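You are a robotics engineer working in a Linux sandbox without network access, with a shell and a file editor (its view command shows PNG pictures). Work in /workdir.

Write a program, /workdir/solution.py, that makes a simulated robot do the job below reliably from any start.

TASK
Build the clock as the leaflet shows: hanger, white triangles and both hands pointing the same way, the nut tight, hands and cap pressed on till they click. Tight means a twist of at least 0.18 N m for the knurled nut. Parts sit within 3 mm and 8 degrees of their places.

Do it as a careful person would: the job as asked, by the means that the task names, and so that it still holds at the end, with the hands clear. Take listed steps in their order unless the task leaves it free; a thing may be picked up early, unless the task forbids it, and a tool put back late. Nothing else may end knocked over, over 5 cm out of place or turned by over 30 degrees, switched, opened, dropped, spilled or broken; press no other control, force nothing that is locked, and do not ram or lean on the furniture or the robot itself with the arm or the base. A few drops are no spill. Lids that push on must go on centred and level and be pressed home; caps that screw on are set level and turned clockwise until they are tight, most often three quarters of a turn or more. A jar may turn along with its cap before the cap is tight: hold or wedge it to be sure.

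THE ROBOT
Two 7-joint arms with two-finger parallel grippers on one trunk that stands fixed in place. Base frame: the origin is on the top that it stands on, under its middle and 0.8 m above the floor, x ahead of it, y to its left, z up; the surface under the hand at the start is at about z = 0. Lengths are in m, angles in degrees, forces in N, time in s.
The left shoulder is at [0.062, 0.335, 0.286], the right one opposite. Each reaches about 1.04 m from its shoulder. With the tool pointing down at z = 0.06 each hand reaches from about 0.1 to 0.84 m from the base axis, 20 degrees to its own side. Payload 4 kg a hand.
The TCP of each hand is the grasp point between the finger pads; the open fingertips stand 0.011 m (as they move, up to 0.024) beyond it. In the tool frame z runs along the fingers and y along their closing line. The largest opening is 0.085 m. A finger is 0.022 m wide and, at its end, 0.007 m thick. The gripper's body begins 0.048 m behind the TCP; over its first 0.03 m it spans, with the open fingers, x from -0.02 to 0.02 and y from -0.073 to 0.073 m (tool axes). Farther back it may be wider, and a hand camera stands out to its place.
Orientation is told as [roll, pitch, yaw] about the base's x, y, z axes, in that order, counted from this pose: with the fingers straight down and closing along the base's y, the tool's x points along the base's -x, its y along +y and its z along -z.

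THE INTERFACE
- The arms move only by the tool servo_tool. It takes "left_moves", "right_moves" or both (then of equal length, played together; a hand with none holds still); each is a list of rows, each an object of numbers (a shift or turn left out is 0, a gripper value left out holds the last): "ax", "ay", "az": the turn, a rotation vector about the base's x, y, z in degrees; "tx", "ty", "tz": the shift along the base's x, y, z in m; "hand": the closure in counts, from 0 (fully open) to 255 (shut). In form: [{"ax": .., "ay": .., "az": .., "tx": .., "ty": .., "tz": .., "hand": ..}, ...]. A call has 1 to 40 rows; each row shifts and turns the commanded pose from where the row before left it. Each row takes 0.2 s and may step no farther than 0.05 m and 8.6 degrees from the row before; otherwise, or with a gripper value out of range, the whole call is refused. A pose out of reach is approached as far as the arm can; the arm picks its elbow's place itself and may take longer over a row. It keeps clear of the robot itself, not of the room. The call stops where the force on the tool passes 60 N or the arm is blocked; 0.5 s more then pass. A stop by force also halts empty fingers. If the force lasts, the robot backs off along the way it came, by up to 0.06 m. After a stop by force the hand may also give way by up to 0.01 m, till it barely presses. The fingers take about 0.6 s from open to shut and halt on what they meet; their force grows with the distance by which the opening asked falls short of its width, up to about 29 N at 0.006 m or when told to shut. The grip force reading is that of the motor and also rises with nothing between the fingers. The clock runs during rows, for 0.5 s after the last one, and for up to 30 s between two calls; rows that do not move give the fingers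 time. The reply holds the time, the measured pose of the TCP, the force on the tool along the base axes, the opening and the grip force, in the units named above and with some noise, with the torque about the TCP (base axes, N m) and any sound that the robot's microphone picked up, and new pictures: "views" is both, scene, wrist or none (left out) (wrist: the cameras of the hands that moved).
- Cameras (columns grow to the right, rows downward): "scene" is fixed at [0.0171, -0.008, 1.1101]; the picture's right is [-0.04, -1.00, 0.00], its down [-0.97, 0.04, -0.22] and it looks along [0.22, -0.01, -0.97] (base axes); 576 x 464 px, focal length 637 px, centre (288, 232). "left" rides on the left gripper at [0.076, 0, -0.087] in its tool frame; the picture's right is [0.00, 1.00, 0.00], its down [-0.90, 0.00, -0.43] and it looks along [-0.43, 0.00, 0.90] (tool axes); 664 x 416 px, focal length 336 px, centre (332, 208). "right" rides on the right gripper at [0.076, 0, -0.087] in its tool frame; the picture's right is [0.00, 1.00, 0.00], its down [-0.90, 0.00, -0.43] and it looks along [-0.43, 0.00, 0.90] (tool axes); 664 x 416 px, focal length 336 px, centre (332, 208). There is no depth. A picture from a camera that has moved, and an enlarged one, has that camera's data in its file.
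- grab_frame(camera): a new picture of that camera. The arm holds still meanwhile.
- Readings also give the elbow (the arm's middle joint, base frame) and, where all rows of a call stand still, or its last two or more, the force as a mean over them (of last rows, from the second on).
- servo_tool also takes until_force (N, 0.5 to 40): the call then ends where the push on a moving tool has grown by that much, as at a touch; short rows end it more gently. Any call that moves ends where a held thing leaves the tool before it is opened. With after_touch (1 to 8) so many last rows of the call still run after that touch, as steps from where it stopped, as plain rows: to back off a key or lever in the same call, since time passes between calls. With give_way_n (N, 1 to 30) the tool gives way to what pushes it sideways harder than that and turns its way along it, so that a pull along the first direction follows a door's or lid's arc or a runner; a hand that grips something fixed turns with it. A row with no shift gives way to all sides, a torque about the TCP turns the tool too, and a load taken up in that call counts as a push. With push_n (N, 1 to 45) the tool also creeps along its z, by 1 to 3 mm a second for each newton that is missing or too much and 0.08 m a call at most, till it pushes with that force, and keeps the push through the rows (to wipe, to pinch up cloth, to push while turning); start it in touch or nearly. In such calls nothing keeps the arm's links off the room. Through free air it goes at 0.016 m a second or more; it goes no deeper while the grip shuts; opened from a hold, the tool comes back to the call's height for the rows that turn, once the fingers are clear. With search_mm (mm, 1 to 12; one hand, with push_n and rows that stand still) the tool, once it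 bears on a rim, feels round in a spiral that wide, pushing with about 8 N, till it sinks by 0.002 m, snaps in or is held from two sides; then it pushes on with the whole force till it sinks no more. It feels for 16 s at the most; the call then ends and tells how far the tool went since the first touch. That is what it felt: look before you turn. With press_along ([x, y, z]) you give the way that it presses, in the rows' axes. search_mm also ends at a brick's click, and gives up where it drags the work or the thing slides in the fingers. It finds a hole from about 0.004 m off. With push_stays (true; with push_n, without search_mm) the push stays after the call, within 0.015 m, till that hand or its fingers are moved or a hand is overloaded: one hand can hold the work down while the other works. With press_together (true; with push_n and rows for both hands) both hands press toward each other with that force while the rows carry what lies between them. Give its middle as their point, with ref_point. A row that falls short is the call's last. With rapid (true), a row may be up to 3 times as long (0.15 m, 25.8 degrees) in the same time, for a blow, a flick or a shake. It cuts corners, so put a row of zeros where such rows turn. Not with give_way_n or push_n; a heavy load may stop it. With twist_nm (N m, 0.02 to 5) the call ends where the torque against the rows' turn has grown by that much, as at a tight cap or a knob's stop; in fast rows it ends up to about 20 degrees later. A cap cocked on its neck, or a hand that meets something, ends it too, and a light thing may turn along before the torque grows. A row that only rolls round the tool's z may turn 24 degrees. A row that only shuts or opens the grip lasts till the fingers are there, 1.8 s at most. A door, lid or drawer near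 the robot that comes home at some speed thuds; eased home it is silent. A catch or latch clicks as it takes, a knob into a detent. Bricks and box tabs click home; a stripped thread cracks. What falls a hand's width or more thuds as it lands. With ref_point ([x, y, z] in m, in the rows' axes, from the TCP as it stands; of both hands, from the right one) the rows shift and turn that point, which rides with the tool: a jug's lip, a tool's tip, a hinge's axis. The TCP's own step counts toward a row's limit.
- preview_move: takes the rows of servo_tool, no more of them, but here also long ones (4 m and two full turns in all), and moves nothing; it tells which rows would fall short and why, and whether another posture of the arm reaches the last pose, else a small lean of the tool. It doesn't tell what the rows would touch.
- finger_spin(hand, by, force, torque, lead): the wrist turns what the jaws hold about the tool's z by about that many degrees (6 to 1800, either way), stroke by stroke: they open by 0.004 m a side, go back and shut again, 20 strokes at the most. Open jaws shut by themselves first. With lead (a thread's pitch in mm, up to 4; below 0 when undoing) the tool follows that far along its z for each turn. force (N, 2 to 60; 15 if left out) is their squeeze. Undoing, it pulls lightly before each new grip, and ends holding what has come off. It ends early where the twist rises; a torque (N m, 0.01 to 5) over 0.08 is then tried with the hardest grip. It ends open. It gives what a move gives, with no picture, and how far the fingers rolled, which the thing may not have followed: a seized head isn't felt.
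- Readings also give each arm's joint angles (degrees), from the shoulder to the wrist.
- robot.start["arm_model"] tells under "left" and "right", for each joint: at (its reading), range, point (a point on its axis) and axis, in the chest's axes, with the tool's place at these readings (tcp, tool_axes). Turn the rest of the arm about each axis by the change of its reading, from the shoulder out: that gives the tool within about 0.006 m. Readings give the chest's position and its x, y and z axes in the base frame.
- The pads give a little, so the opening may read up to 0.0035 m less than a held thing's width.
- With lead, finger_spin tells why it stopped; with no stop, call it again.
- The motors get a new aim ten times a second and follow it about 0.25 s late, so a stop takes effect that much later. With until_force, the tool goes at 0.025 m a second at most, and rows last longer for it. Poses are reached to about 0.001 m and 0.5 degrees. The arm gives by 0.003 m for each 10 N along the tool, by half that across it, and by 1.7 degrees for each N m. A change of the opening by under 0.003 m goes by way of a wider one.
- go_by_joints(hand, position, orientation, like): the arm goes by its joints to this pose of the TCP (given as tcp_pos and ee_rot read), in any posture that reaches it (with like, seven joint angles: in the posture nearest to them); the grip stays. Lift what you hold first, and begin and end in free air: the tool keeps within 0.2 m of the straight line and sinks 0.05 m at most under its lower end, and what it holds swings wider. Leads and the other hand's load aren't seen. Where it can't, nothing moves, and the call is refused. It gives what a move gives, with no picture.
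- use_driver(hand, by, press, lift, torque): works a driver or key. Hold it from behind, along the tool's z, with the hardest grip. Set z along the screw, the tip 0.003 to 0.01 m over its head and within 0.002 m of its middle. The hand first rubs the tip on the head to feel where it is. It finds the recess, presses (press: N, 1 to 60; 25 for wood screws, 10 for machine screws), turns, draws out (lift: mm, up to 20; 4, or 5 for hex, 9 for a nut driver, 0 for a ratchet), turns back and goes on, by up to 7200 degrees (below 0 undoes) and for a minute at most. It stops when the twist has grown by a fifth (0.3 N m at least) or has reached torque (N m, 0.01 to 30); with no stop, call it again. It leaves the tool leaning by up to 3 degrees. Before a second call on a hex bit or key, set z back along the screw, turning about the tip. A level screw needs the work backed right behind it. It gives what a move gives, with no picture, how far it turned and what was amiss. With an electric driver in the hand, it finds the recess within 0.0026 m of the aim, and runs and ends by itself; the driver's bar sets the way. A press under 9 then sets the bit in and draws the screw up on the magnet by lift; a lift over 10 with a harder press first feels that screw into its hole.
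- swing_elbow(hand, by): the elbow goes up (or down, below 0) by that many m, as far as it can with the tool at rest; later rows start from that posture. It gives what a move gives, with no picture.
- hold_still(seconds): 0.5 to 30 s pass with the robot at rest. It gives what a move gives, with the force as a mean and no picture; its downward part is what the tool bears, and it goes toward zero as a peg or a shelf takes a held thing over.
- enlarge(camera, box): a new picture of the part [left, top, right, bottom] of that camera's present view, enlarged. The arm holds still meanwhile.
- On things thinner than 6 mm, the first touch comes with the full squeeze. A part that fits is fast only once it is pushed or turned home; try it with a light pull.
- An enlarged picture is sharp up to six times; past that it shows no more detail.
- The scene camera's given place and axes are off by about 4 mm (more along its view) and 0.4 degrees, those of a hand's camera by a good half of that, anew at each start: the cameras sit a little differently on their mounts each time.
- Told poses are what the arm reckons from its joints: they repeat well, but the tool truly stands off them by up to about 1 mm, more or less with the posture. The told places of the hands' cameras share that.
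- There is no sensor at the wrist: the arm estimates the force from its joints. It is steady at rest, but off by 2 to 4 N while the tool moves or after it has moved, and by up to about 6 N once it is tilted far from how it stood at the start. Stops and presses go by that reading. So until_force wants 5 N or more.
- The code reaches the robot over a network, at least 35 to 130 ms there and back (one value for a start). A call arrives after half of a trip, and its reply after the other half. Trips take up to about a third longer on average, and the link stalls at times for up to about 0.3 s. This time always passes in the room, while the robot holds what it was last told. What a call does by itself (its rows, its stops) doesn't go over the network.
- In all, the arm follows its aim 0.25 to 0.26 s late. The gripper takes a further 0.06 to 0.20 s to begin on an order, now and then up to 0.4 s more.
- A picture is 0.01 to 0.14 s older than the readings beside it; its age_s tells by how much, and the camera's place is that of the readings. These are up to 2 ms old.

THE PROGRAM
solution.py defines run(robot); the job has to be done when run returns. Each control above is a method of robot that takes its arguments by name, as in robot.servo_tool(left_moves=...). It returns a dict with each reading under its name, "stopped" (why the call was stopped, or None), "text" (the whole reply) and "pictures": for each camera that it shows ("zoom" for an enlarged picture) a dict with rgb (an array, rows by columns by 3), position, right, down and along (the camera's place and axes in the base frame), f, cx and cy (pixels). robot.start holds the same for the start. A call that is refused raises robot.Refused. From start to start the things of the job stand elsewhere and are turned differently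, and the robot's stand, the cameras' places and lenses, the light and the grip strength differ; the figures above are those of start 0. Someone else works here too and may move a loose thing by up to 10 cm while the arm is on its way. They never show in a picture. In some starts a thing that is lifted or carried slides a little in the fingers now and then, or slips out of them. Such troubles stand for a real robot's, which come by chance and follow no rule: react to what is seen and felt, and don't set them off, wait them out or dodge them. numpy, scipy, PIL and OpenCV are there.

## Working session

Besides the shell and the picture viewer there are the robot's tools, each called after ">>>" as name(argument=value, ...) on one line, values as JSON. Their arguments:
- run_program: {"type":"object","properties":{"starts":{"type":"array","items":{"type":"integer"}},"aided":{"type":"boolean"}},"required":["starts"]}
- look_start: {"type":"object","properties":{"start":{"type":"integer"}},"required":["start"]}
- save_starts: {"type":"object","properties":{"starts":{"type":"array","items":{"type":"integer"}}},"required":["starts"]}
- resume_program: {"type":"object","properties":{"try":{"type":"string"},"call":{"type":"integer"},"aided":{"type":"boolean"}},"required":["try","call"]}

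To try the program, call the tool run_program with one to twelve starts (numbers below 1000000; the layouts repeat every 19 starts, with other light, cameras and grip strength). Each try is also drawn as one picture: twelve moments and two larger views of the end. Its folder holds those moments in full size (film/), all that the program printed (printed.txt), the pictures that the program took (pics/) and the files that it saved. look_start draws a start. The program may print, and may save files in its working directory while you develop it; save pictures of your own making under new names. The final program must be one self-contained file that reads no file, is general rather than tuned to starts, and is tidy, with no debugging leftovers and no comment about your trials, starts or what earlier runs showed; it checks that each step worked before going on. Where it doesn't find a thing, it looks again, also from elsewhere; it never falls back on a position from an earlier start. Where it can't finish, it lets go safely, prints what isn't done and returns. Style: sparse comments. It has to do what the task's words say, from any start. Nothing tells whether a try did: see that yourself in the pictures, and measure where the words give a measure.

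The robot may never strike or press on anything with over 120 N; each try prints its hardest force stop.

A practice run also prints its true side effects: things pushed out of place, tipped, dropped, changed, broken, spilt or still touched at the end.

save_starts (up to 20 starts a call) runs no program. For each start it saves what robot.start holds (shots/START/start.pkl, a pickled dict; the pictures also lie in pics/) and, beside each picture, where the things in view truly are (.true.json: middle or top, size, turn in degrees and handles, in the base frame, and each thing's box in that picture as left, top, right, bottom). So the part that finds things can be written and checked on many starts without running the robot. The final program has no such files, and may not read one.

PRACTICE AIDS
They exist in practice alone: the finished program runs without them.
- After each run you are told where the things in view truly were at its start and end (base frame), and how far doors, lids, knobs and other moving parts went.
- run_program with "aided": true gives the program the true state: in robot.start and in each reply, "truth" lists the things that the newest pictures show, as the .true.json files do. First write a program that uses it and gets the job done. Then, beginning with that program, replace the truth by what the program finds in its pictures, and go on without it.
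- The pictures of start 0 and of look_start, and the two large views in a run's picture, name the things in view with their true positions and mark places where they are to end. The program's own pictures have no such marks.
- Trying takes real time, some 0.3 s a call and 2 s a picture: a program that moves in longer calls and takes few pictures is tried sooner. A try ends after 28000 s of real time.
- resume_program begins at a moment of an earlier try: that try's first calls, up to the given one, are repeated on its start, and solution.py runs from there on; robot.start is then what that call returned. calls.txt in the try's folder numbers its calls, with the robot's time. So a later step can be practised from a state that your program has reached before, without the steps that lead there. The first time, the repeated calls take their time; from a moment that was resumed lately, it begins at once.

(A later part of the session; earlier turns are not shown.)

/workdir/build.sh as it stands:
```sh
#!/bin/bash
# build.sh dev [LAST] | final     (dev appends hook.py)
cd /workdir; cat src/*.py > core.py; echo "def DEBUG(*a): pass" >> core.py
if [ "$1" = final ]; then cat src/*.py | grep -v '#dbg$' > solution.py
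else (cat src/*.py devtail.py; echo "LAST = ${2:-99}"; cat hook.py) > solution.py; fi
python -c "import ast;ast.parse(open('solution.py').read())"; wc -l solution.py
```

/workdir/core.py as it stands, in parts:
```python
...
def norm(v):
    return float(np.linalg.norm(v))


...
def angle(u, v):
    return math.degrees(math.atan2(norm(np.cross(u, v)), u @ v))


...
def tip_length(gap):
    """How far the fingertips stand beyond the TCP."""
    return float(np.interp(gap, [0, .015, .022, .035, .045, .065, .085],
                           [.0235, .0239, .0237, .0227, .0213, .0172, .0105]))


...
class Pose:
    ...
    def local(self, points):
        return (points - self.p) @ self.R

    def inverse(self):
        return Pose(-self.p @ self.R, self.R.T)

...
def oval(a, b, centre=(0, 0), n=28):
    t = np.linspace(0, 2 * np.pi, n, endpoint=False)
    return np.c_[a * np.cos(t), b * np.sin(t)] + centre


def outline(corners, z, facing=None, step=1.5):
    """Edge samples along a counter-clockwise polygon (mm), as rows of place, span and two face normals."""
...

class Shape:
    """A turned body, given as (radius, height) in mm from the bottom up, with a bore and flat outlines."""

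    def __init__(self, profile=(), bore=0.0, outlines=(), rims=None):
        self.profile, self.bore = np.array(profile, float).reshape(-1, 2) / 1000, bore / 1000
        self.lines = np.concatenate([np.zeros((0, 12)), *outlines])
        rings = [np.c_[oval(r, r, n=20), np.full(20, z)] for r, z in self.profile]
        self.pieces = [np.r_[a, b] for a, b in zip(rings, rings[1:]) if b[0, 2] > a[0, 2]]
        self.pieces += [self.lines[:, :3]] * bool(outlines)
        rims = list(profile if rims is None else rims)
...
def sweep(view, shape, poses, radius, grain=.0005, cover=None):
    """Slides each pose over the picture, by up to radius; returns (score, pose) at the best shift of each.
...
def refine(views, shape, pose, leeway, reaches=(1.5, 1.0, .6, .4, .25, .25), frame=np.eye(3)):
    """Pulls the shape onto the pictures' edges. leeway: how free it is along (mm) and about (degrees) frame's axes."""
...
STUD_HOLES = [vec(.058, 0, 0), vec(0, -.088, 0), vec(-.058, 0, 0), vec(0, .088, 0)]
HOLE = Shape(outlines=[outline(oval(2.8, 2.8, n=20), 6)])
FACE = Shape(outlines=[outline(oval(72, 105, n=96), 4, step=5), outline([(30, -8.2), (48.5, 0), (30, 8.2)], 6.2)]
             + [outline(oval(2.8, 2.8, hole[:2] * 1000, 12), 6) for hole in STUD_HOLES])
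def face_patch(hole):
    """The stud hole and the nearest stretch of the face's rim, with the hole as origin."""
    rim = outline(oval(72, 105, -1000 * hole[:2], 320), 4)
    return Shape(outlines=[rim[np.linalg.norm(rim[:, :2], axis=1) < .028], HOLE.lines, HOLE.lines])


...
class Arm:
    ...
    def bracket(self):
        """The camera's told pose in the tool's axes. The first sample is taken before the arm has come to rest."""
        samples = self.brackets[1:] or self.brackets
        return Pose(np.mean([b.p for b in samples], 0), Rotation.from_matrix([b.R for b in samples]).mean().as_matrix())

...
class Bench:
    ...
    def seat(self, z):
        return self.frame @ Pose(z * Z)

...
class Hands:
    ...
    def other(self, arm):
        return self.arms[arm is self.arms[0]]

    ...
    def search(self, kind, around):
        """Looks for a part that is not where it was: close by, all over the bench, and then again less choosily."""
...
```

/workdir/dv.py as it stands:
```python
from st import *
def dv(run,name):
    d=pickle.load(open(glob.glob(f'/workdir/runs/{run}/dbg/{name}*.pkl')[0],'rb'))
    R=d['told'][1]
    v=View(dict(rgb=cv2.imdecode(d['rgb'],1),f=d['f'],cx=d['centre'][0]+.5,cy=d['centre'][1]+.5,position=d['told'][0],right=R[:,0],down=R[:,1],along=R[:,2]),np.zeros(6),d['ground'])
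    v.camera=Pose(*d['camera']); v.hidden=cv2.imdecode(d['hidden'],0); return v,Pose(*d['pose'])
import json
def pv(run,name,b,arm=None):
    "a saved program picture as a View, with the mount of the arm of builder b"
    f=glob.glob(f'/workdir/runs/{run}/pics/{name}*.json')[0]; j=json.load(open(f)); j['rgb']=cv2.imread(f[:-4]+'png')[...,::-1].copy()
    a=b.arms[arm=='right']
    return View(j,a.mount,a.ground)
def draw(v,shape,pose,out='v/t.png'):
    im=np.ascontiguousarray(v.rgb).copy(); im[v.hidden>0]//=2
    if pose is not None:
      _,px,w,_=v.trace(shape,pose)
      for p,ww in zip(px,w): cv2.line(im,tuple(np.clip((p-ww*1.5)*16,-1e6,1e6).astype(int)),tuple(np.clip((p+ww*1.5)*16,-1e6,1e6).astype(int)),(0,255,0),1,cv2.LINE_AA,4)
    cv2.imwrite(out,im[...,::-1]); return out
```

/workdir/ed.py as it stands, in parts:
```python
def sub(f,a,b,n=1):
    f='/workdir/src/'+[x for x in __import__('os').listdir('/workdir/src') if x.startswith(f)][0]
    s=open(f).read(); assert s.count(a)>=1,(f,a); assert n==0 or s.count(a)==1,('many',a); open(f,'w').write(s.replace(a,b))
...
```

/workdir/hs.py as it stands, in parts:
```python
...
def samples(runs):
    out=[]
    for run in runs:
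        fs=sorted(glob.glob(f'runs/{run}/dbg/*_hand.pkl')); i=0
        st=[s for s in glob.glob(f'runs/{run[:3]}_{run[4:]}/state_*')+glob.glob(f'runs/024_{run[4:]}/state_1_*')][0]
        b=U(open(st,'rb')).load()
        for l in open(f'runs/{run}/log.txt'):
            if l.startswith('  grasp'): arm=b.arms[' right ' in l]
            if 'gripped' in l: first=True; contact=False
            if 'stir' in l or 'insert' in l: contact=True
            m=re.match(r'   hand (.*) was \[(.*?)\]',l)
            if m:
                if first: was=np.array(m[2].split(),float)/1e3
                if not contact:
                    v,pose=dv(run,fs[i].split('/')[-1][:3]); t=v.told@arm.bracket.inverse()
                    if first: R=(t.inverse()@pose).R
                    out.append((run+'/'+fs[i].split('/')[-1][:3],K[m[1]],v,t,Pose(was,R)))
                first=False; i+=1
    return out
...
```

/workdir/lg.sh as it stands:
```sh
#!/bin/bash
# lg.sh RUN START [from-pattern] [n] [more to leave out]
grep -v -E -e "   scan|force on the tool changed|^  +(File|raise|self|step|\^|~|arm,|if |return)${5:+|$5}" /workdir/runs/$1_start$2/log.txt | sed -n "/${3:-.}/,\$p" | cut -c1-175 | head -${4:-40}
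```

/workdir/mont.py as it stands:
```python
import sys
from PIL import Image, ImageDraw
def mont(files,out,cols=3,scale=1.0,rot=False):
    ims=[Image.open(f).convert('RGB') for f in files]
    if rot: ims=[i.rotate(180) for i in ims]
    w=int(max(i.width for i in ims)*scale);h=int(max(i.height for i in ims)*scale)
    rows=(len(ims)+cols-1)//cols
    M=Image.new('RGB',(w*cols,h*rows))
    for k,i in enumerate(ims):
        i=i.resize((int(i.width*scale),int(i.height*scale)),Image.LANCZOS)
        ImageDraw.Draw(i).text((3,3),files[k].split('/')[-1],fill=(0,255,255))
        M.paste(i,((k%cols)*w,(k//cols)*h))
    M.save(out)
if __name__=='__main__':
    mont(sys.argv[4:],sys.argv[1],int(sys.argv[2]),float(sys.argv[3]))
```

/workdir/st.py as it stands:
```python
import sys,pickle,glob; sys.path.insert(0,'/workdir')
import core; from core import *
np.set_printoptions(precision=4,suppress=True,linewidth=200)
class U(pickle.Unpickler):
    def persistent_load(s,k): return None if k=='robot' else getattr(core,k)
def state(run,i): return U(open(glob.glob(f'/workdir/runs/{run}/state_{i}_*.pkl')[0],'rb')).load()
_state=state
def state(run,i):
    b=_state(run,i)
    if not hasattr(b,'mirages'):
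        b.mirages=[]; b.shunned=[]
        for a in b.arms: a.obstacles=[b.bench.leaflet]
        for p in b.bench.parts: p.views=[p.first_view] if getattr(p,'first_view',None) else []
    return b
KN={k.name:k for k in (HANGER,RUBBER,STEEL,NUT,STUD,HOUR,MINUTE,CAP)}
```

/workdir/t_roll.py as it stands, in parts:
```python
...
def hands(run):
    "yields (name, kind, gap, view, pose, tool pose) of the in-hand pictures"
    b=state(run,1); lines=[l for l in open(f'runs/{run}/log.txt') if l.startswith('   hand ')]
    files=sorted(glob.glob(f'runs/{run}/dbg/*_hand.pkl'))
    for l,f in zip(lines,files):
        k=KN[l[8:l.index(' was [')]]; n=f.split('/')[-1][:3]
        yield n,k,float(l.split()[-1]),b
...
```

View /workdir/v/m.png

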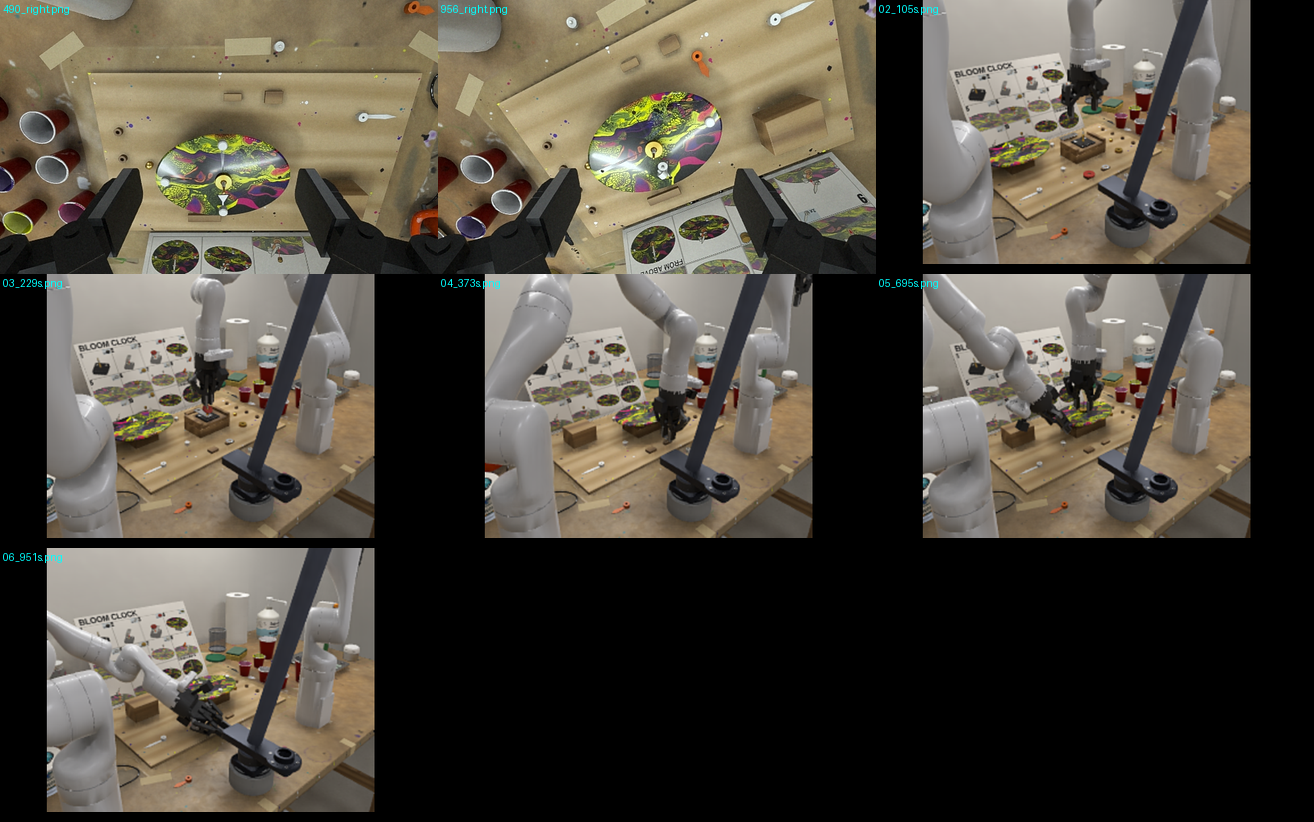

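```bash
cd /workdir && sed -n '198,262p;366,400p' runs/035_start134/log.txt | grep -v "spot\|alone\|scan" | cut -c1-150; python mont.py v/m.png 3 .66 runs/035_start134/film/0[7-8]* runs/035_start134/dbg/{148,149,150,151,152,153,154}_*.jpg
```

```text
  grasp stud left cost 11.0 direct False slant 60 yaw 0 open 0.027 p [ 0.1425 -0.1676  0.0225]
   short 17 left hand would fall short: row 8, 9, 13 (row 8: the arm would meet the other arm; short by 0.013 m and 3.0 degrees; another posture of th
   refused it found no way there; nothing moved
  shun 2
  grasp stud right cost 12.4 direct False slant 60 yaw 120 open 0.021 p [ 0.1607 -0.1781  0.0225]
  grasp stud right cost 11.6 direct False slant 60 yaw 120 open 0.021 p [ 0.1599 -0.1787  0.0225]
  shun 1
  grasp stud right cost 12.0 direct False slant 60 yaw 120 open 0.021 p [ 0.1599 -0.1787  0.0225]
  examine stud [ 0.1539 -0.1682  0.016 ]
  grasp stud left cost 11.7 direct False slant 60 yaw -150 open 0.027 p [ 0.1521 -0.0719  0.0225]
  grasp stud left cost 10.8 direct False slant 60 yaw -150 open 0.027 p [ 0.1533 -0.0705  0.0225]
   gripped gap 0.0137 force 28.2 at [0.0003 0.0001 0.0006]
   hand stud was [ 0.1  0.  14.3] now [ 0.6 -0.2 14.3] steady z14.6 s0.73 free z14.5 s0.73 turn 0.3 gap 0.0137
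   hand stud was [ 0.6 -0.2 14.3] now [ 0.6 -0.2 14.3] steady z14.8 s0.70 free z15.0 s0.72 turn 0.2 gap 0.0137
   hand stud was [ 0.6 -0.2 14.3] now [ 0.6 -0.2 14.3] steady z14.7 s0.68 free z15.0 s0.69 turn 0.5 gap 0.0137
  set down stud [0.3072 0.0357 0.0234] tilt 90 short 0.0004
  grasp stud left cost 6.3 direct False slant 15 yaw 30 open 0.027 p [0.3205 0.0432 0.0417]
  grasp stud left cost 6.8 direct False slant 15 yaw 28 open 0.027 p [0.3207 0.0428 0.0368]
   gripped gap 0.0137 force 27.4 at [ 0.0001 -0.0004  0.001 ]
   hand stud was [-9.6  0.  25.2] now [-9.4 -0.1 25.2] steady z25.6 s0.84 free z25.7 s0.85 turn 0.7 gap 0.0137
   hand stud was [-9.4 -0.1 25.2] now [-8.8 -0.1 25.2] steady z25.4 s0.66 free z26.8 s0.83 turn 0.9 gap 0.0137
   hand stud was [-8.8 -0.1 25.2] now [-8.9 -0.1 25.2] steady z26.1 s0.80 free z26.8 s0.79 turn 0.1 gap 0.0137
  set down stud [0.3094 0.0373 0.0109] tilt 47 short 0.0009
  grasp stud left cost 4.8 direct False slant 2 yaw 30 open 0.027 p [0.3165 0.0412 0.0368]
  grasp stud left cost 4.5 direct False slant 2 yaw 30 open 0.027 p [0.316  0.0418 0.036 ]
   gripped gap 0.0137 force 27.9 at [ 0.0006  0.0002 -0.0001]
   hand stud was [-7.9 -0.  26.1] now [-7.9 -0.1 26.1] steady z26.7 s0.86 free z26.9 s0.85 turn 0.0 gap 0.0137
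   hand stud was [-7.9 -0.1 26.1] now [-7.9 -0.1 26.1] steady z27.0 s0.83 free z27.3 s0.82 turn 0.1 gap 0.0137
   hand stud was [-7.9 -0.1 26.1] now [-7.9 -0.1 26.1] steady z27.0 s0.84 free z27.4 s0.83 turn 0.1 gap 0.0137
   stop servo_tool stopped in row 4 (left hand): the force on the tool changed by as much as was asked; the commanded pose now li
   stop servo_tool stopped in row 1 (left hand): the force on the tool changed by as much as was asked; the commanded pose now li
  set down stud [0.3092 0.0373 0.0106] tilt 47 short 0.0005
  grasp stud left cost 4.5 direct False slant 2 yaw 30 open 0.027 p [0.3164 0.0415 0.0365]
  grasp stud left cost 4.5 direct False slant 2 yaw 30 open 0.027 p [0.3161 0.0415 0.036 ]
   gripped gap 0.0137 force 27.5 at [0.0004 0.0003 0.0005]
   hand stud was [-7.8  0.  26.7] now [-7.8 -0.1 26.7] steady z27.4 s0.84 free z27.8 s0.86 turn 0.6 gap 0.0137
   hand stud was [-7.8 -0.1 26.7] now [-7.9 -0.1 26.7] steady z27.5 s0.83 free z28.0 s0.86 turn 0.7 gap 0.0137
   hand stud was [-7.9 -0.1 26.7] now [-7.8 -0.1 26.7] steady z27.6 s0.82 free z28.0 s0.83 turn 0.7 gap 0.0137
   stop servo_tool stopped in row 5 (left hand): the force on the tool changed by as much as was asked; the commanded pose now li
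  set down stud [0.3092 0.0369 0.0099] tilt 47 short -0.0002
  grasp stud left cost 4.5 direct False slant 2 yaw 30 open 0.027 p [0.3163 0.041  0.0358]
  grasp stud left cost 4.5 direct False slant 2 yaw 30 open 0.027 p [0.3162 0.0412 0.036 ]
   gripped gap 0.0141 force 34.2 at [ 0.0004 -0.0007  0.0004]
   hand stud was [-7.2  0.  26.6] now [-7.4 -0.3 26.6] steady z26.9 s0.69 free z27.1 s0.71 turn 0.1 gap 0.0141
   hand stud was [-7.4 -0.3 26.6] now [-6.2 -0.4 27.1] steady z27.2 s0.72 free z28.9 s0.79 turn 5.0! gap 0.0141
  grasp stud left cost 4.5 direct False slant 2 yaw 30 open 0.027 p [0.3166 0.0412 0.036 ]
  grasp stud left cost 4.5 direct False slant 2 yaw 30 open 0.027 p [0.3165 0.0413 0.036 ]
   gripped gap 0.0152 force 38.9 at [-0.0003 -0.0013  0.0006]
   hand stud was [-6.3  0.  26.7] now [-5.   1.1 27.2] steady z26.3 s0.48 free z26.3 s0.68 turn 5.3! gap 0.0152
   hand stud was [-5.   1.1 27.2] now [-5.1  1.1 27.2] steady z26.7 s0.59 free z26.0 s0.60 turn 0.5 gap 0.0152
   hand stud was [-5.1  1.1 27.2] now [-5.1  1.2 27.2] steady z27.1 s0.61 free z26.1 s0.65 turn 0.4 gap 0.0152
  set down stud [0.309  0.0374 0.0089] tilt 47 short -0.0012
  grasp stud left cost 4.5 direct False slant 2 yaw 30 open 0.027 p [0.3162 0.0414 0.0348]
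  grasp stud left cost 5.3 direct False slant 3 yaw 49 open 0.027 p [0.3148 0.046  0.036 ]
   gripped gap 0.0141 force 27.1 at [ 0.0002 -0.0001 -0.    ]
   hand stud was [-7.3 -0.  26.2] now [-7.2  0.1 26.2] steady z26.5 s0.76 free z27.2 s0.79 turn 1.1 gap 0.0141
   hand stud was [-7.2  0.1 26.2] now [-7.3  0.2 26.2] steady z26.9 s0.82 free z28.4 s0.85 turn 5.1 gap 0.0137
   hand stud was [-7.3  0.2 26.2] now [-7.3  0.1 26.2] steady z26.8 s0.75 free z26.7 s0.73 turn 2.4 gap 0.0137
   stop servo_tool stopped in row 4 (left hand): the force on the tool changed by as much as was asked; the commanded pose now li
  set down stud [0.2918 0.0152 0.0096] tilt 47 short -0.0005
  grasp stud left cost 4.2 direct True slant 38 yaw -133 open 0.027 p [0.2988 0.0302 0.0376]
  grasp stud left cost 3.5 direct True slant 38 yaw -132 open 0.027 p [0.2989 0.03   0.0374]
   gripped gap 0.0137 force 27.7 at [ 0.0004 -0.0005  0.    ]
   hand stud was [-4.4  0.  31.1] now [-4.2 -0.1 31.1] steady z31.1 s0.62 free z30.4 s0.64 turn 2.2 gap 0.0137
   hand stud was [-4.2 -0.1 31.1] now [-4.3 -0.1 31.1] steady z30.9 s0.65 free z30.9 s0.71 turn 0.8 gap 0.0137
   hole left [ 1.69  0.99 -0.  ] s0.87 [-0.01  0.06  0.  ] s0.80
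   hand stud was [-4.3 -0.1 31.1] now [-4.2 -0.1 31.1] steady z31.3 s0.59 free z30.4 s0.69 turn 2.3 gap 0.0137
   stir from [0.7  0.71] to -4.4 F [-1.   1.6  0.2] gap 0.0137
   insert (0, 0) short 1.9 rise 0.0 off [ 1.   -0.49] F [-1.   1.6  0.2] gap 0.0137 []
  seated stud off [-1.1 -0.4 -0. ] yaw -0.0 tilt 0.1 [0.88 0.24 0.4  0.16 0.17]
DONE stud 4 1443.5 2909 cpu 210
```

View /workdir/v/m.png

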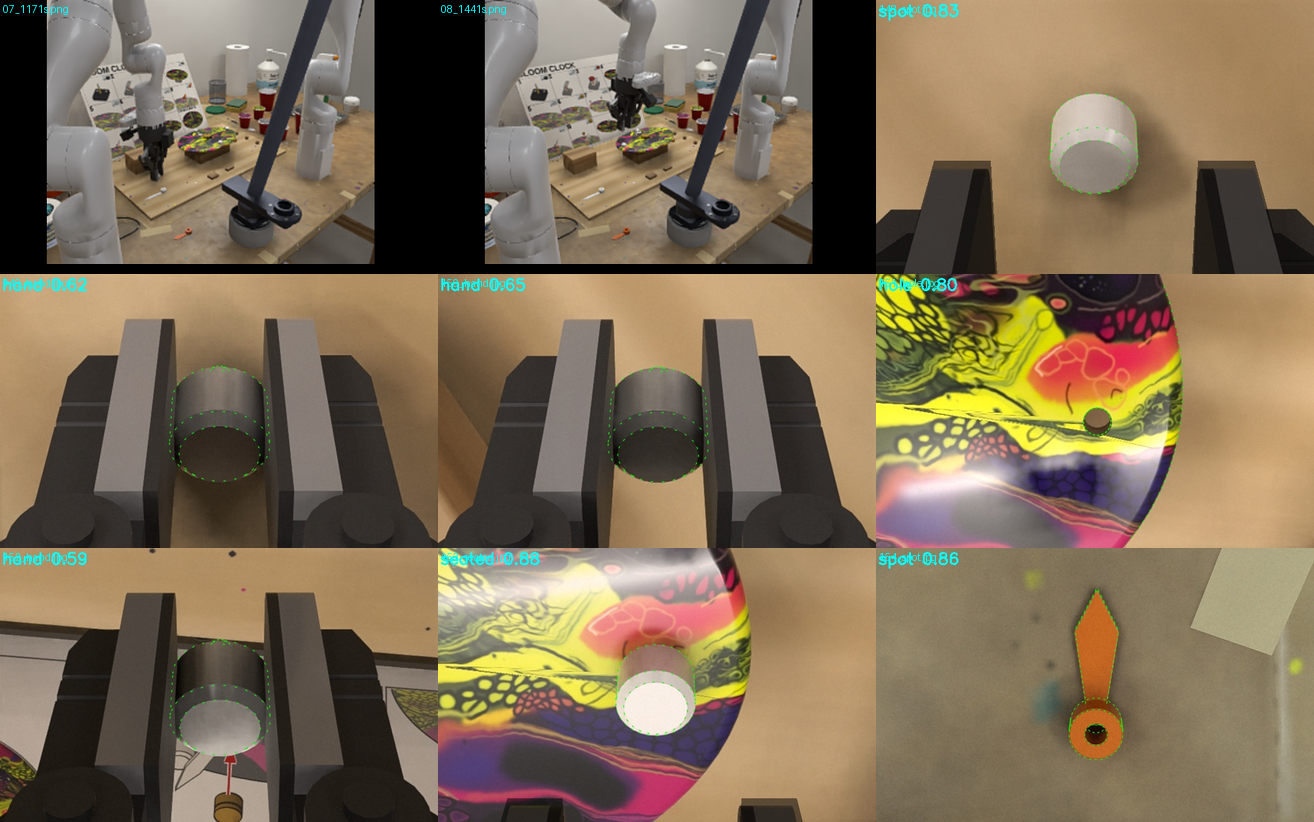

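```bash
cd /workdir && python - <<'E'
import cv2,numpy as np
ims=[cv2.imread(f'runs/035_start134/film/{n}') for n in ('06_951s.png','07_1171s.png','08_1441s.png')]
print(ims[0].shape)
h,w=ims[0].shape[:2]
cv2.imwrite('v/m.png',np.hstack([cv2.resize(i[int(h*.4):int(h*.68),int(w*.36):int(w*.64)],None,fx=3.2,fy=3.2,interpolation=cv2.INTER_CUBIC) for i in ims]))
E
sed -n '262,366p' runs/035_start134/log.txt | grep  "stop\|set down" | cut -c1-100 | sort | uniq -c | sort -rn | head -8; grep "hole" runs/035_start134/log.txt | sed -n 5,9p
```

```text
(400, 640, 3)
      3    stop servo_tool stopped in row 5 (left hand): the force on the tool changed by as much as was ask
      3    stop servo_tool stopped in row 4 (left hand): the force on the tool changed by as much as was ask
      3    stop servo_tool stopped in row 2 (left hand): the force on the tool changed by as much as was ask
      2    stop servo_tool stopped in row 1 (left hand): the force on the tool changed by as much as was ask
      1   set down stud [0.3097 0.0371 0.0115] tilt 47 short 0.0014
      1   set down stud [0.3097 0.037  0.0112] tilt 47 short 0.0011
      1   set down stud [0.3096 0.037  0.0098] tilt 47 short -0.0003
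      1   set down stud [0.3095 0.0375 0.0101] tilt 47 short -0.0000
   hole right [0.17 0.1  0.  ] s0.80 [-0.03 -0.01  0.  ] s0.56
   hole left [ 1.05  0.8  -0.  ] s0.80 [ 0.04 -0.12  0.  ] s0.61
   hole left [1.24 1.17 0.  ] s0.83 [-0.02  0.02  0.  ] s0.73
   hole left [ 1.69  0.99 -0.  ] s0.87 [-0.01  0.06  0.  ] s0.80
   hole right [ 0.14  0.73 -0.  ] s0.73 [-0.46 -0.09  0.  ] s0.68
```

View /workdir/v/m.png

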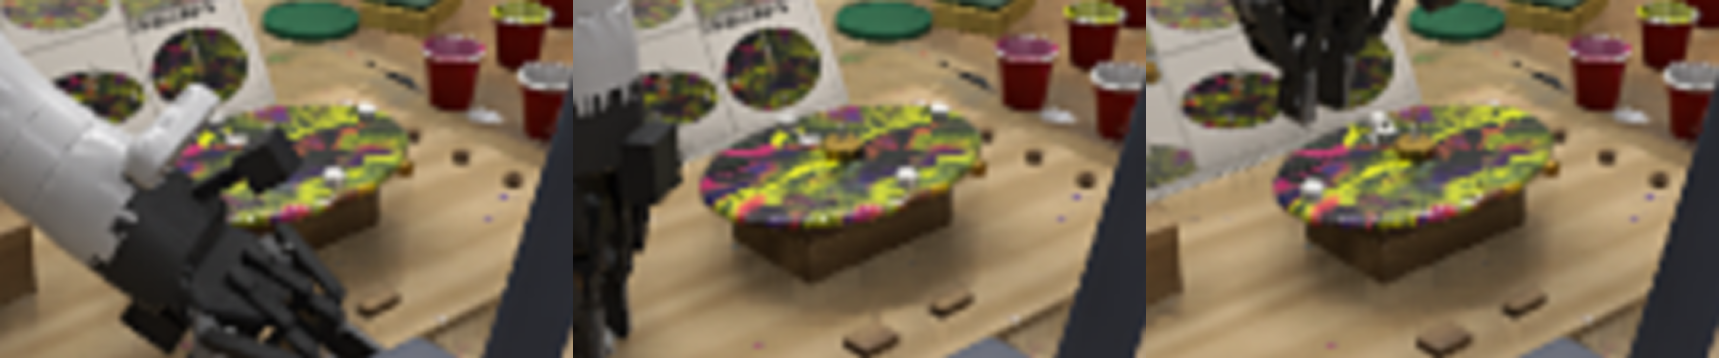

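```bash
cd /workdir && cat > t_stud.py <<'E'
from dv import *
import re
for run in sorted(r.split('/')[-1] for r in glob.glob('runs/03[35]_start*')):
    try: b=state(run,1)
    except Exception: continue
    L=open(f'runs/{run}/log.txt').read().split('\n'); files=sorted(glob.glob(f'runs/{run}/dbg/*_hand.pkl'),key=lambda f:int(f.split('/')[-1].split('_')[0])); i=-1; out=[]
    for j,l in enumerate(L):
        if l.startswith('   hand '): i+=1; kind=l[8:l.index(' was [')]
        if l.startswith('   stir') and kind=='stud':
            v,pose=dv(run,files[i].split('/')[-1].split('_')[0]+'_'); t=v.told@b.arms[0].bracket.inverse(); h=t.inverse()@pose
            c=np.array([(x,y,tip_length(.0137)) for x in (-.011,.011) for y in (-.014,.014)])
            ins=next(x for x in L[j:] if x.startswith('   insert')); seat=next((x for x in L[j:] if x.startswith('  seated')),'')
            short=float(re.search(r'short (\S+)',ins)[1]); g=lambda s,p:norm(np.array(re.search(p+r' \[(.*?)\]',s)[1].split(),float))
            ok=float(seat.split('[')[-1].split()[0].strip(']')) if seat else 0
            out.append(f"l{angle(h.axis,-Z):.0f} c{h.local(c)[:,2].min()*1e3-6+short:.1f} s{short} e{g(l,'from'):.1f}/{g(ins,'off'):.1f}{'' if ok>.5 else ' BAD'}")
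    print(run[-3:],' | '.join(out))
E
python t_stud.py; ./lg.sh 035 133 'DONE tight' 64 'spot|alone|hand stud'
```

```text
114 l0 c3.9 s1.7 e0.3/0.5 | l0 c2.7 s1.5 e0.6/0.2 | l0 c6.1 s2.5 e0.4/0.9
116 l0 c8.1 s3.3 e0.6/0.4 | l0 c3.7 s2.3 e0.9/0.7 | l0 c6.3 s2.1 e0.4/1.2 | l9 c1.5 s2.5 e0.5/0.3 | l9 c3.2 s1.8 e0.4/0.1
117 
118 l0 c3.5 s2.1 e0.6/0.7 | l0 c3.2 s1.9 e0.5/0.6 | l0 c3.1 s2.0 e0.6/0.6 | l0 c4.9 s2.9 e0.4/0.5
120 
123 l0 c3.2 s1.6 e0.3/0.2 | l0 c2.3 s1.1 e0.5/0.5 | l0 c3.4 s2.1 e0.3/0.3
127 l0 c3.0 s1.6 e0.3/1.2 | l0 c2.2 s1.1 e1.0/0.7
128 
129 
130 l0 c3.7 s1.8 e0.3/0.1 | l0 c6.9 s2.4 e0.3/0.5 | l0 c3.2 s2.1 e0.2/1.0 | l0 c4.1 s2.3 e0.5/1.0
131 
132 
133 l9 c2.0 s2.4 e0.7/0.3 | l0 c2.7 s1.4 e1.1/0.2 | l9 c4.1 s3.5 e0.3/0.3 BAD | l0 c3.9 s2.4 e0.5/0.6 | l0 c4.0 s2.0 e0.5/0.4
134 l0 c4.4 s2.0 e1.0/0.3 | l0 c3.5 s1.3 e0.6/0.6 | l0 c3.8 s2.0 e0.1/0.2 | l9 c0.7 s1.9 e1.0/1.1 | l9 c4.7 s1.6 e1.0/0.1 | l9 c1.8 s2.2 e0.3/0.9
135 
136 l0 c3.6 s1.9 e0.2/0.9 | l0 c3.7 s1.9 e0.8/0.3 | l0 c4.5 s2.2 e0.9/0.3 | l0 c3.2 s2.1 e0.3/0.3
137 l0 c2.3 s1.1 e0.1/0.5 | l0 c3.4 s2.3 e0.1/0.6 | l0 c4.4 s1.7 e0.3/0.5 | l0 c4.2 s1.7 e0.6/0.5
138 
139 l0 c3.5 s2.1 e0.8/0.5 | l0 c3.5 s2.3 e0.9/0.6 | l0 c3.7 s1.8 e0.1/1.0 | l0 c4.5 s1.9 e1.0/0.3
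140 l0 c3.2 s1.5 e0.2/0.3 | l0 c3.1 s1.6 e0.6/1.0 | l0 c2.7 s1.5 e0.5/0.6 | l0 c2.9 s1.5 e1.0/0.8
141 l0 c3.7 s1.5 e0.7/0.3 | l0 c3.9 s2.0 e0.5/0.7 | l0 c3.4 s1.9 e0.6/0.6 | l0 c3.8 s1.7 e0.4/0.4
142 l0 c4.4 s2.4 e0.5/0.5 | l0 c3.2 s2.0 e0.8/1.0 | l0 c3.8 s2.3 e0.2/0.9 | l0 c4.2 s2.3 e0.5/0.5
143 l0 c4.3 s2.6 e0.2/0.6 | l0 c3.2 s2.2 e0.5/0.6 | l0 c3.8 s1.6 e0.3/0.2 | l9 c2.4 s2.8 e0.3/0.5
144 l0 c3.4 s1.4 e0.4/0.3 | l0 c3.7 s2.2 e0.6/0.5 | l0 c4.2 s2.4 e0.3/0.3 | l0 c4.0 s2.7 e0.4/0.5
DONE tightening the nut 670.6 1411 cpu 75
  grasp stud left cost 2.1 direct True slant 9 yaw 30 open 0.027 p [ 0.2565 -0.1922  0.0401]
  grasp stud left cost 1.1 direct True slant 9 yaw 30 open 0.027 p [ 0.2559 -0.1936  0.0401]
   gripped gap 0.014 force 24.1 at [-0.0001  0.0003 -0.0001]
   hole left [-0.74  0.09 -0.  ] s0.88 [ 0.15  0.05 -0.  ] s0.84
   stir from [0.26 0.67] to -4.1 F [ 2.2 -1.6 -0.5] gap 0.014
   insert (0, 0) short 2.4 rise 0.0 off [-0.24 -0.23] F [ 2.2 -1.6 -0.5] gap 0.014 []
  seated stud off [ 0.5 -0.4  0.1] yaw 0.0 tilt 0.0 [0.75 0.74 0.33 0.29 0.18]
DONE stud 1 725.9 1486 cpu 87
  grasp stud left cost 0.5 direct True slant 0 yaw 60 open 0.027 p [ 0.3082 -0.3126  0.0404]
  grasp stud left cost 0.3 direct True slant 0 yaw 60 open 0.027 p [ 0.3071 -0.3126  0.0404]
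   gripped gap 0.014 force 21.5 at [-0.     -0.     -0.0002]
   hole left [-0.85  0.26 -0.  ] s0.81 [-0.08 -0.18  0.  ] s0.61
   stir from [-0.07  1.07] to -5.0 F [ 1.5  0.  -0.4] gap 0.0136
   insert (0, 0) short 1.4 rise 0.0 off [0.03 0.17] F [ 1.5  0.  -0.4] gap 0.0136 []
  seated stud off [ 0.3 -0.1  0. ] yaw 0.0 tilt 0.0 [0.77 0.71 0.26 0.12 0.12]
DONE stud 2 760.8 1542 cpu 91
  grasp stud left cost 10.8 direct False slant 60 yaw 0 open 0.027 p [ 0.1346 -0.1775  0.0225]
   short 17 left hand would fall short: row 5, 6, 7, 8, 9, 10, 11, 12, 13, 14, 15, 16, 17 (row 5: the arm would meet the other arm; short by 0.017 m and 1.0 degrees; another p
   refused it found no way there; nothing moved
  shun 2
  grasp stud right cost 12.4 direct False slant 60 yaw -90 open 0.027 p [ 0.1467 -0.1654  0.0225]
   short 31 right hand would fall short: row 31 (row 31: the arm would meet the robot's body; short by 0.016 m and 0.0 degrees; no clear posture reaches the last pose from her
  shun 2
  grasp stud right cost 13.2 direct False slant 60 yaw -10 open 0.027 p [ 0.1348 -0.1754  0.0225]
   short 27 right hand would fall short: row 23, 24, 25, 26, 27 (row 23: the arm would meet the robot's body; short by 0.01 m and 3.0 degrees; another posture of the arm reach
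  grasp stud right cost 12.4 direct False slant 60 yaw -10 open 0.027 p [ 0.1356 -0.1756  0.0225]
   gripped gap 0.014 force 21.6 at [-0.      0.0001 -0.0003]
   short 20 right hand would fall short: row 5, 6, 7, 8, 9, 10, 11, 12, 13, 14, 15, 16, 17, 18 (row 5: the arm would meet the robot's body; short by 0.006 m and 5.0 degrees; a
  set down stud [0.2241 0.0487 0.0231] tilt 90 short -0.0005
  grasp stud right cost 6.2 direct False slant 15 yaw 0 open 0.027 p [0.2089 0.0487 0.0413]
  grasp stud right cost 7.3 direct False slant 15 yaw 2 open 0.027 p [0.2082 0.0469 0.0367]
   gripped gap 0.014 force 24.5 at [-0.0004  0.0002 -0.    ]
  set down stud [0.2224 0.0688 0.0096] tilt 47 short -0.0005
  grasp stud right cost 4.1 direct True slant 38 yaw -180 open 0.027 p [0.2069 0.0707 0.037 ]
  grasp stud right cost 3.3 direct True slant 37 yaw 169 open 0.027 p [0.2062 0.0714 0.0358]
   gripped gap 0.0136 force 21.5 at [-0.0003  0.0004  0.0003]
   hole right [-0.17  0.5  -0.  ] s0.82 [-0.03  0.01  0.  ] s0.66
   stir from [ 0.32 -0.09] to -2.9 F [-0.6  0.8  3.9] gap 0.0136
   insert (0, 0) short 3.5 rise 0.0 off [0.12 0.31] F [-0.6  0.8  3.9] gap 0.0136 []
  seated stud off [-0.7  0.  -0. ] yaw -0.0 tilt 0.0 [0.1  0.09 0.12 0.13 0.1 ]
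  seated stud off [-0.8  0.8 20. ] yaw -0.0 tilt 0.0 [0.17 0.19 0.23 0.2  0.25]
  lies at [ 0.2765 -0.1096  0.0723] t93 s0.70
  grasp stud left cost 1.5 direct True slant 0 yaw 20 open 0.027 p [ 0.1843 -0.3002  0.0404]
  grasp stud left cost 0.5 direct True slant 0 yaw 20 open 0.027 p [ 0.1847 -0.3005  0.0404]
   gripped gap 0.014 force 24.3 at [-0.      0.0002  0.    ]
   hole left [ 0.09  0.5  -0.  ] s0.58 [-0.28 -0.19  0.  ] s0.71
   stir from [-0.04 -0.51] to -4.0 F [ 0.5 -0.2 -1. ] gap 0.014
   insert (0, 0) short 2.4 rise 0.0 off [ 0.16 -0.61] F [ 0.5 -0.2 -1. ] gap 0.014 []
  seated stud off [-0.3 -0.8  0.1] yaw 0.0 tilt 0.0 [0.71 0.6  0.25 0.26 0.13]
DONE stud 3 966.4 1889 cpu 128
  grasp stud left cost 8.0 direct False slant 18 yaw -2 open 0.027 p [ 0.2606 -0.1077  0.0897]
  grasp stud left cost 1.5 direct True slant 1 yaw 40 open 0.027 p [ 0.2773 -0.1108  0.0927]
  grasp stud left cost 1.0 direct True slant 0 yaw 40 open 0.027 p [ 0.2774 -0.1109  0.0906]
   hidden
   gripped gap 0.014 force 23.8 at [ 0.0001 -0.0007  0.0005]
   hole left [-0.64  0.37  0.  ] s0.89 [-0.15  0.02  0.  ] s0.75
   stir from [-0.47 -0.06] to -4.4 F [ 1.5 -0.7  0.1] gap 0.014
   insert (0, 0) short 2.0 rise 0.0 off [-0.07 -0.36] F [ 1.5 -0.7  0.1] gap 0.014 []
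  seated stud off [-0.   0.8  0.1] yaw -0.0 tilt 0.0 [0.74 0.24 0.37 0.23 0.2 ]
DONE stud 4 1006.0 1966 cpu 133
  grasp hour hand left cost 7.9 direct False slant 30 yaw 9 open 0.028 p [0.0835 0.0228 0.0274]
  grasp hour hand left cost 7.7 direct False slant 30 yaw 8 open 0.028 p [0.0847 0.0222 0.0274]
   gripped gap 0.0147 force 26.2 at [-0.     -0.0001 -0.0002]
```

```bash
cd /workdir && ./lg.sh 035 133 'DONE cap' 50 'short [0-9]+ '; grep -B6 -A1 "to -2.9" runs/035_start133/log.txt | cut -c1-150; grep -A6 "slant 37 yaw 169" runs/035_start133/log.txt | cut -c1-150
```

```text
DONE cap 1258.4 2458 cpu 170
  face [ 0.3357 -0.1122  0.0585] yaw -0.36 s0.81
  seated stud off [ 0.6 -0.2  0. ] yaw -0.0 tilt 0.0 [0.81 0.74 0.34 0.31 0.15]
  seated stud off [-0.   0.3  0. ] yaw -0.0 tilt 0.0 [0.68 0.18 0.27 0.12 0.13]
  seated stud off [-0.1  0.5  0. ] yaw -0.0 tilt 0.0 [0.2  0.14 0.19 0.15 0.12]
  seated stud off [0.7 0.7 0. ] yaw -0.0 tilt 0.0 [0.82 0.74 0.31 0.13 0.14]
  seated stud off [ 0.6 -0.2 20. ] yaw 0.0 tilt 0.0 [0.15 0.23 0.18 0.23 0.26]
  seated stud off [ 0.3 -0.5 20. ] yaw -0.0 tilt 0.0 [0.24 0.24 0.27 0.26 0.34]
  examine stud [ 0.2798 -0.1169  0.0159]
   alone [ 0.2812 -0.1181  0.0159] s0.89 t90 both [ 0.2804 -0.1161  0.0193] s0.64/0.83 t91 base 50
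   spot stud [ 0.2804 -0.1161  0.0193] s0.83 t91
   alone [ 0.2807 -0.1182  0.0159] s0.83 t90 both [ 0.2808 -0.1182  0.0155] s0.65/0.69 t89 base 48
   spot stud [ 0.2807 -0.1182  0.0159] s0.83 t90
  examine stud [ 0.2807 -0.1182  0.0159]
   alone [ 0.2808 -0.1182  0.0159] s0.79 t90 both [ 0.2811 -0.1179  0.0162] s0.69/0.50 t90 base 59
   spot stud [ 0.2808 -0.1182  0.0159] s0.79 t90
   alone [ 0.2807 -0.1184  0.0159] s0.81 t90 both [ 0.2807 -0.1183  0.0161] s0.76/0.78 t90 base 47
   spot stud [ 0.2808 -0.1183  0.016 ] s0.78 t90
  examine stud [ 0.2808 -0.1183  0.016 ]
   alone [ 0.2803 -0.1181  0.0159] s0.83 t90 both [ 0.2805 -0.1182  0.0146] s0.55/0.57 t86 base 33
   spot stud [ 0.2803 -0.1181  0.0159] s0.83 t90
Traceback (most recent call last):
<run_path>.Failed: the stud lies where no hand can take it

   spot stud [0.2238 0.069  0.0101] s0.84 t46
   gripped gap 0.0136 force 21.5 at [-0.0003  0.0004  0.0003]
   hand stud was [ 1.2 -0.  31.7] now [ 1.4 -0.  31.7] steady z32.0 s0.80 free z31.5 s0.83 turn 1.5 gap 0.0136
   hand stud was [ 1.4 -0.  31.7] now [ 1.3 -0.  31.7] steady z32.1 s0.76 free z32.1 s0.76 turn 0.4 gap 0.0136
   hole right [-0.17  0.5  -0.  ] s0.82 [-0.03  0.01  0.  ] s0.66
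   hand stud was [ 1.3 -0.  31.7] now [ 1.3 -0.  31.7] steady z31.9 s0.82 free z31.4 s0.85 turn 1.5 gap 0.0136
   stir from [ 0.32 -0.09] to -2.9 F [-0.6  0.8  3.9] gap 0.0136
   insert (0, 0) short 3.5 rise 0.0 off [0.12 0.31] F [-0.6  0.8  3.9] gap 0.0136 []
  grasp stud right cost 3.3 direct True slant 37 yaw 169 open 0.027 p [0.2062 0.0714 0.0358]
   alone [0.224  0.0688 0.0101] s0.90 t47 both [0.2236 0.069  0.0102] s0.86/0.84 t46 base 8
   spot stud [0.2238 0.069  0.0101] s0.84 t46
   gripped gap 0.0136 force 21.5 at [-0.0003  0.0004  0.0003]
   hand stud was [ 1.2 -0.  31.7] now [ 1.4 -0.  31.7] steady z32.0 s0.80 free z31.5 s0.83 turn 1.5 gap 0.0136
   hand stud was [ 1.4 -0.  31.7] now [ 1.3 -0.  31.7] steady z32.1 s0.76 free z32.1 s0.76 turn 0.4 gap 0.0136
   hole right [-0.17  0.5  -0.  ] s0.82 [-0.03  0.01  0.  ] s0.66
```

```bash
cd /workdir && cat ed.py | head -20; python - <<'E'
from ed import *
sub('b_fit','''class Shape:
''','''def skyline(corners, bottom, top, step=1.5):
    """The outer edge of a slab: its lower edge on the side that faces the eye, its upper edge on the other."""
    near, far = outline(corners, bottom, -1, step), outline(corners, top, 1, step)
    far[:, 6:9] = far[:, 9:] = -far[:, 9:]
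    return np.r_[near, far]


class Shape:
''')
sub('b_kit',"outline(oval(72, 105, n=96), 4, step=5)","skyline(oval(72, 105, n=96), 1, 5, 5)")
sub('b_kit',"rim = outline(oval(72, 105, -1000 * hole[:2], 320), 4)","rim = skyline(oval(72, 105, -1000 * hole[:2], 320), 1, 5)")
E
./build.sh dev >/dev/null; cat > t_hole.py <<'E'
from dv import *
def FACEZ(z): return Shape(outlines=[skyline(oval(72, 105, n=96), 1, z, 5), outline([(30, -8.2), (48.5, 0), (30, 8.2)], 6.2)] + [outline(oval(2.8, 2.8, hole[:2] * 1000, 12), 6) for hole in STUD_HOLES])
for s in (133,135,136,139,141,143):
    run=f'035_start{s}'
    names=[f.split('/')[-1][:3] for f in sorted(glob.glob(f'runs/{run}/dbg/*hole.pkl'))[:8]]
    out=[]
    for i,n in enumerate(names):
        v,pose=dv(run,n); hole=.088*(1,-1)[i%2]*Y if i<4 else STUD_HOLES[i-4]
        p=face_patch(hole)
        f=refine([v],p,sweep(v,p,[pose],.008,.0004)[0][1],(2,2,.1,0,0,.5))
        h=refine([v],HOLE,f.pose,(1,1,.1,0,0,0),(.5,.4,.3,.2))
        out.append(f'{f.support:.2f}/{h.support:.2f}/{norm(h.pose.p-f.pose.p)*1e3:.1f}')
    print(run,out)
    for f in sorted(glob.glob(f'runs/{run}/dbg/*face.pkl'))[:3]:
        v,pose=dv(run,f.split('/')[-1][:3])
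        fs=[refine([v],FACEZ(z),pose,(5, 5, .2, .1, .1, 4), (3, 2, 1.5, 1, .6, .5)) for z in (4,5,6)]
        print('  ',[(round(f.support,2),((f.pose.p-pose.p)*1e3).round(1),round(f.pose.yaw-pose.yaw,2)) for f in fs])
E
python t_hole.py
```

```text
def sub(f,a,b,n=1):
    f='/workdir/src/'+[x for x in __import__('os').listdir('/workdir/src') if x.startswith(f)][0]
    s=open(f).read(); assert s.count(a)>=1,(f,a); assert n==0 or s.count(a)==1,('many',a); open(f,'w').write(s.replace(a,b))
def between(f,a,b,new):
    f='/workdir/src/'+[x for x in __import__('os').listdir('/workdir/src') if x.startswith(f)][0]
    s=open(f).read(); i=s.index(a); j=s.index(b,i+1) if b else len(s); open(f,'w').write(s[:i]+new+s[j:])
035_start133 ['0.92/0.96/0.1', '0.89/0.83/0.0', '0.98/0.99/0.1', '0.92/0.83/0.1', '0.85/0.84/0.2', '0.83/0.60/0.1', '0.82/0.65/0.1', '0.32/0.62/0.1']
   [(np.float64(0.89), array([-0. ,  0. , -0.1]), 0.01), (np.float64(0.85), array([-0. , -0.1, -0.5]), -0.03), (np.float64(0.58), array([-0.1,  0.1, -0.3]), 0.09)]
   [(np.float64(0.91), array([-0. ,  0. , -0.1]), -0.01), (np.float64(0.86), array([ 0. , -0.1, -0.5]), -0.01), (np.float64(0.54), array([-0. , -0.6, -0.2]), -0.4)]
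   [(np.float64(0.9), array([ 0.,  0., -0.]), -0.0), (np.float64(0.9), array([ 0. , -0. , -0.5]), 0.03), (np.float64(0.55), array([-0.1,  0.5, -0.1]), 0.62)]
035_start135 ['0.89/0.91/0.1', '0.89/0.77/0.0', '0.96/0.98/0.1', '0.94/0.87/0.1']
   [(np.float64(0.92), array([-0. ,  0. , -0.2]), 0.02), (np.float64(0.87), array([-0. ,  0. , -0.5]), 0.06), (np.float64(0.58), array([-0.1,  0.3, -0.2]), 0.22)]
   [(np.float64(0.91), array([-0. ,  0. , -0.2]), 0.0), (np.float64(0.85), array([-0. , -0.1, -0.5]), -0.01), (np.float64(0.52), array([-0.1,  0. , -0.2]), 0.07)]
   [(np.float64(0.92), array([0. , 0. , 0.1]), 0.01), (np.float64(0.91), array([ 0. , -0. , -0.4]), 0.04), (np.float64(0.68), array([ 0.1,  0.4, -0.3]), 0.22)]
035_start136 ['0.87/0.81/0.1', '0.89/0.76/0.0', '0.90/0.92/0.1', '0.93/0.91/0.0', '0.83/0.63/0.2', '0.79/0.53/0.2', '0.68/0.52/0.1', '0.86/0.65/0.0']
   [(np.float64(0.93), array([-0.,  0.,  0.]), -0.0), (np.float64(0.91), array([ 0. , -0.1, -0.4]), -0.02), (np.float64(0.63), array([-0. ,  0. , -0.3]), 0.05)]
   [(np.float64(0.92), array([-0. ,  0. , -0.1]), -0.0), (np.float64(0.89), array([-0. , -0.1, -0.5]), -0.03), (np.float64(0.57), array([-0.1, -0.8, -0.1]), -0.7)]
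   [(np.float64(0.93), array([ 0., -0.,  0.]), -0.0), (np.float64(0.92), array([ 0. , -0. , -0.5]), 0.03), (np.float64(0.62), array([-0. , -0.1, -0.3]), 0.04)]
035_start139 ['0.88/0.89/0.1', '0.84/0.64/0.0', '0.95/0.98/0.1', '0.83/0.73/0.0', '0.80/0.73/0.2', '0.80/0.51/0.1', '0.77/0.57/0.1', '0.83/0.68/0.2']
   [(np.float64(0.91), array([-0. ,  0. , -0.2]), 0.02), (np.float64(0.87), array([ 0. , -0.1, -0.5]), 0.01), (np.float64(0.54), array([-0.1,  0. , -0.2]), 0.07)]
   [(np.float64(0.9), array([-0. , -0. , -0.1]), -0.01), (np.float64(0.87), array([ 0. , -0.1, -0.5]), -0.0), (np.float64(0.57), array([-0. , -0.2, -0.3]), -0.05)]
   [(np.float64(0.92), array([-0. ,  0. , -0.1]), -0.01), (np.float64(0.9), array([ 0. ,  0. , -0.5]), 0.05), (np.float64(0.57), array([-0.1,  0.7, -0.1]), 0.72)]
035_start141 ['0.86/0.73/0.1', '0.90/0.83/0.0', '0.94/0.89/0.1', '0.92/0.92/0.0', '0.83/0.62/0.0', '0.79/0.51/0.1', '0.75/0.62/0.1', '0.82/0.53/0.1']
   [(np.float64(0.9), array([ 0.,  0., -0.]), 0.0), (np.float64(0.88), array([-0. ,  0. , -0.6]), -0.03), (np.float64(0.63), array([ 0. ,  0.6, -0.1]), -0.63)]
   [(np.float64(0.92), array([-0.,  0., -0.]), 0.01), (np.float64(0.91), array([ 0. , -0. , -0.5]), 0.01), (np.float64(0.55), array([-0. , -0. , -0.2]), 0.02)]
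   [(np.float64(0.92), array([-0. , -0. , -0.1]), -0.01), (np.float64(0.91), array([ 0. ,  0. , -0.5]), 0.06), (np.float64(0.57), array([-0.1,  0.6, -0.1]), 0.68)]
035_start143 ['0.91/0.94/0.0', '0.92/0.85/0.0', '0.85/0.99/0.0', '0.88/0.93/0.0', '0.82/0.61/0.1', '0.86/0.67/0.1', '0.72/0.68/0.3', '0.73/0.80/0.5']
   [(np.float64(0.88), array([-0. ,  0. , -0.2]), 0.02), (np.float64(0.82), array([-0. , -0.1, -0.4]), -0.05), (np.float64(0.59), array([-0. , -0.3, -0.3]), -0.12)]
   [(np.float64(0.9), array([-0. ,  0. , -0.1]), 0.01), (np.float64(0.85), array([ 0. , -0.1, -0.5]), 0.0), (np.float64(0.56), array([-0. , -0.2, -0.3]), -0.03)]
   [(np.float64(0.91), array([-0. ,  0. , -0.1]), -0.01), (np.float64(0.87), array([ 0. , -0.1, -0.4]), -0.01), (np.float64(0.6), array([-0. , -0.2, -0.3]), -0.05)]
```

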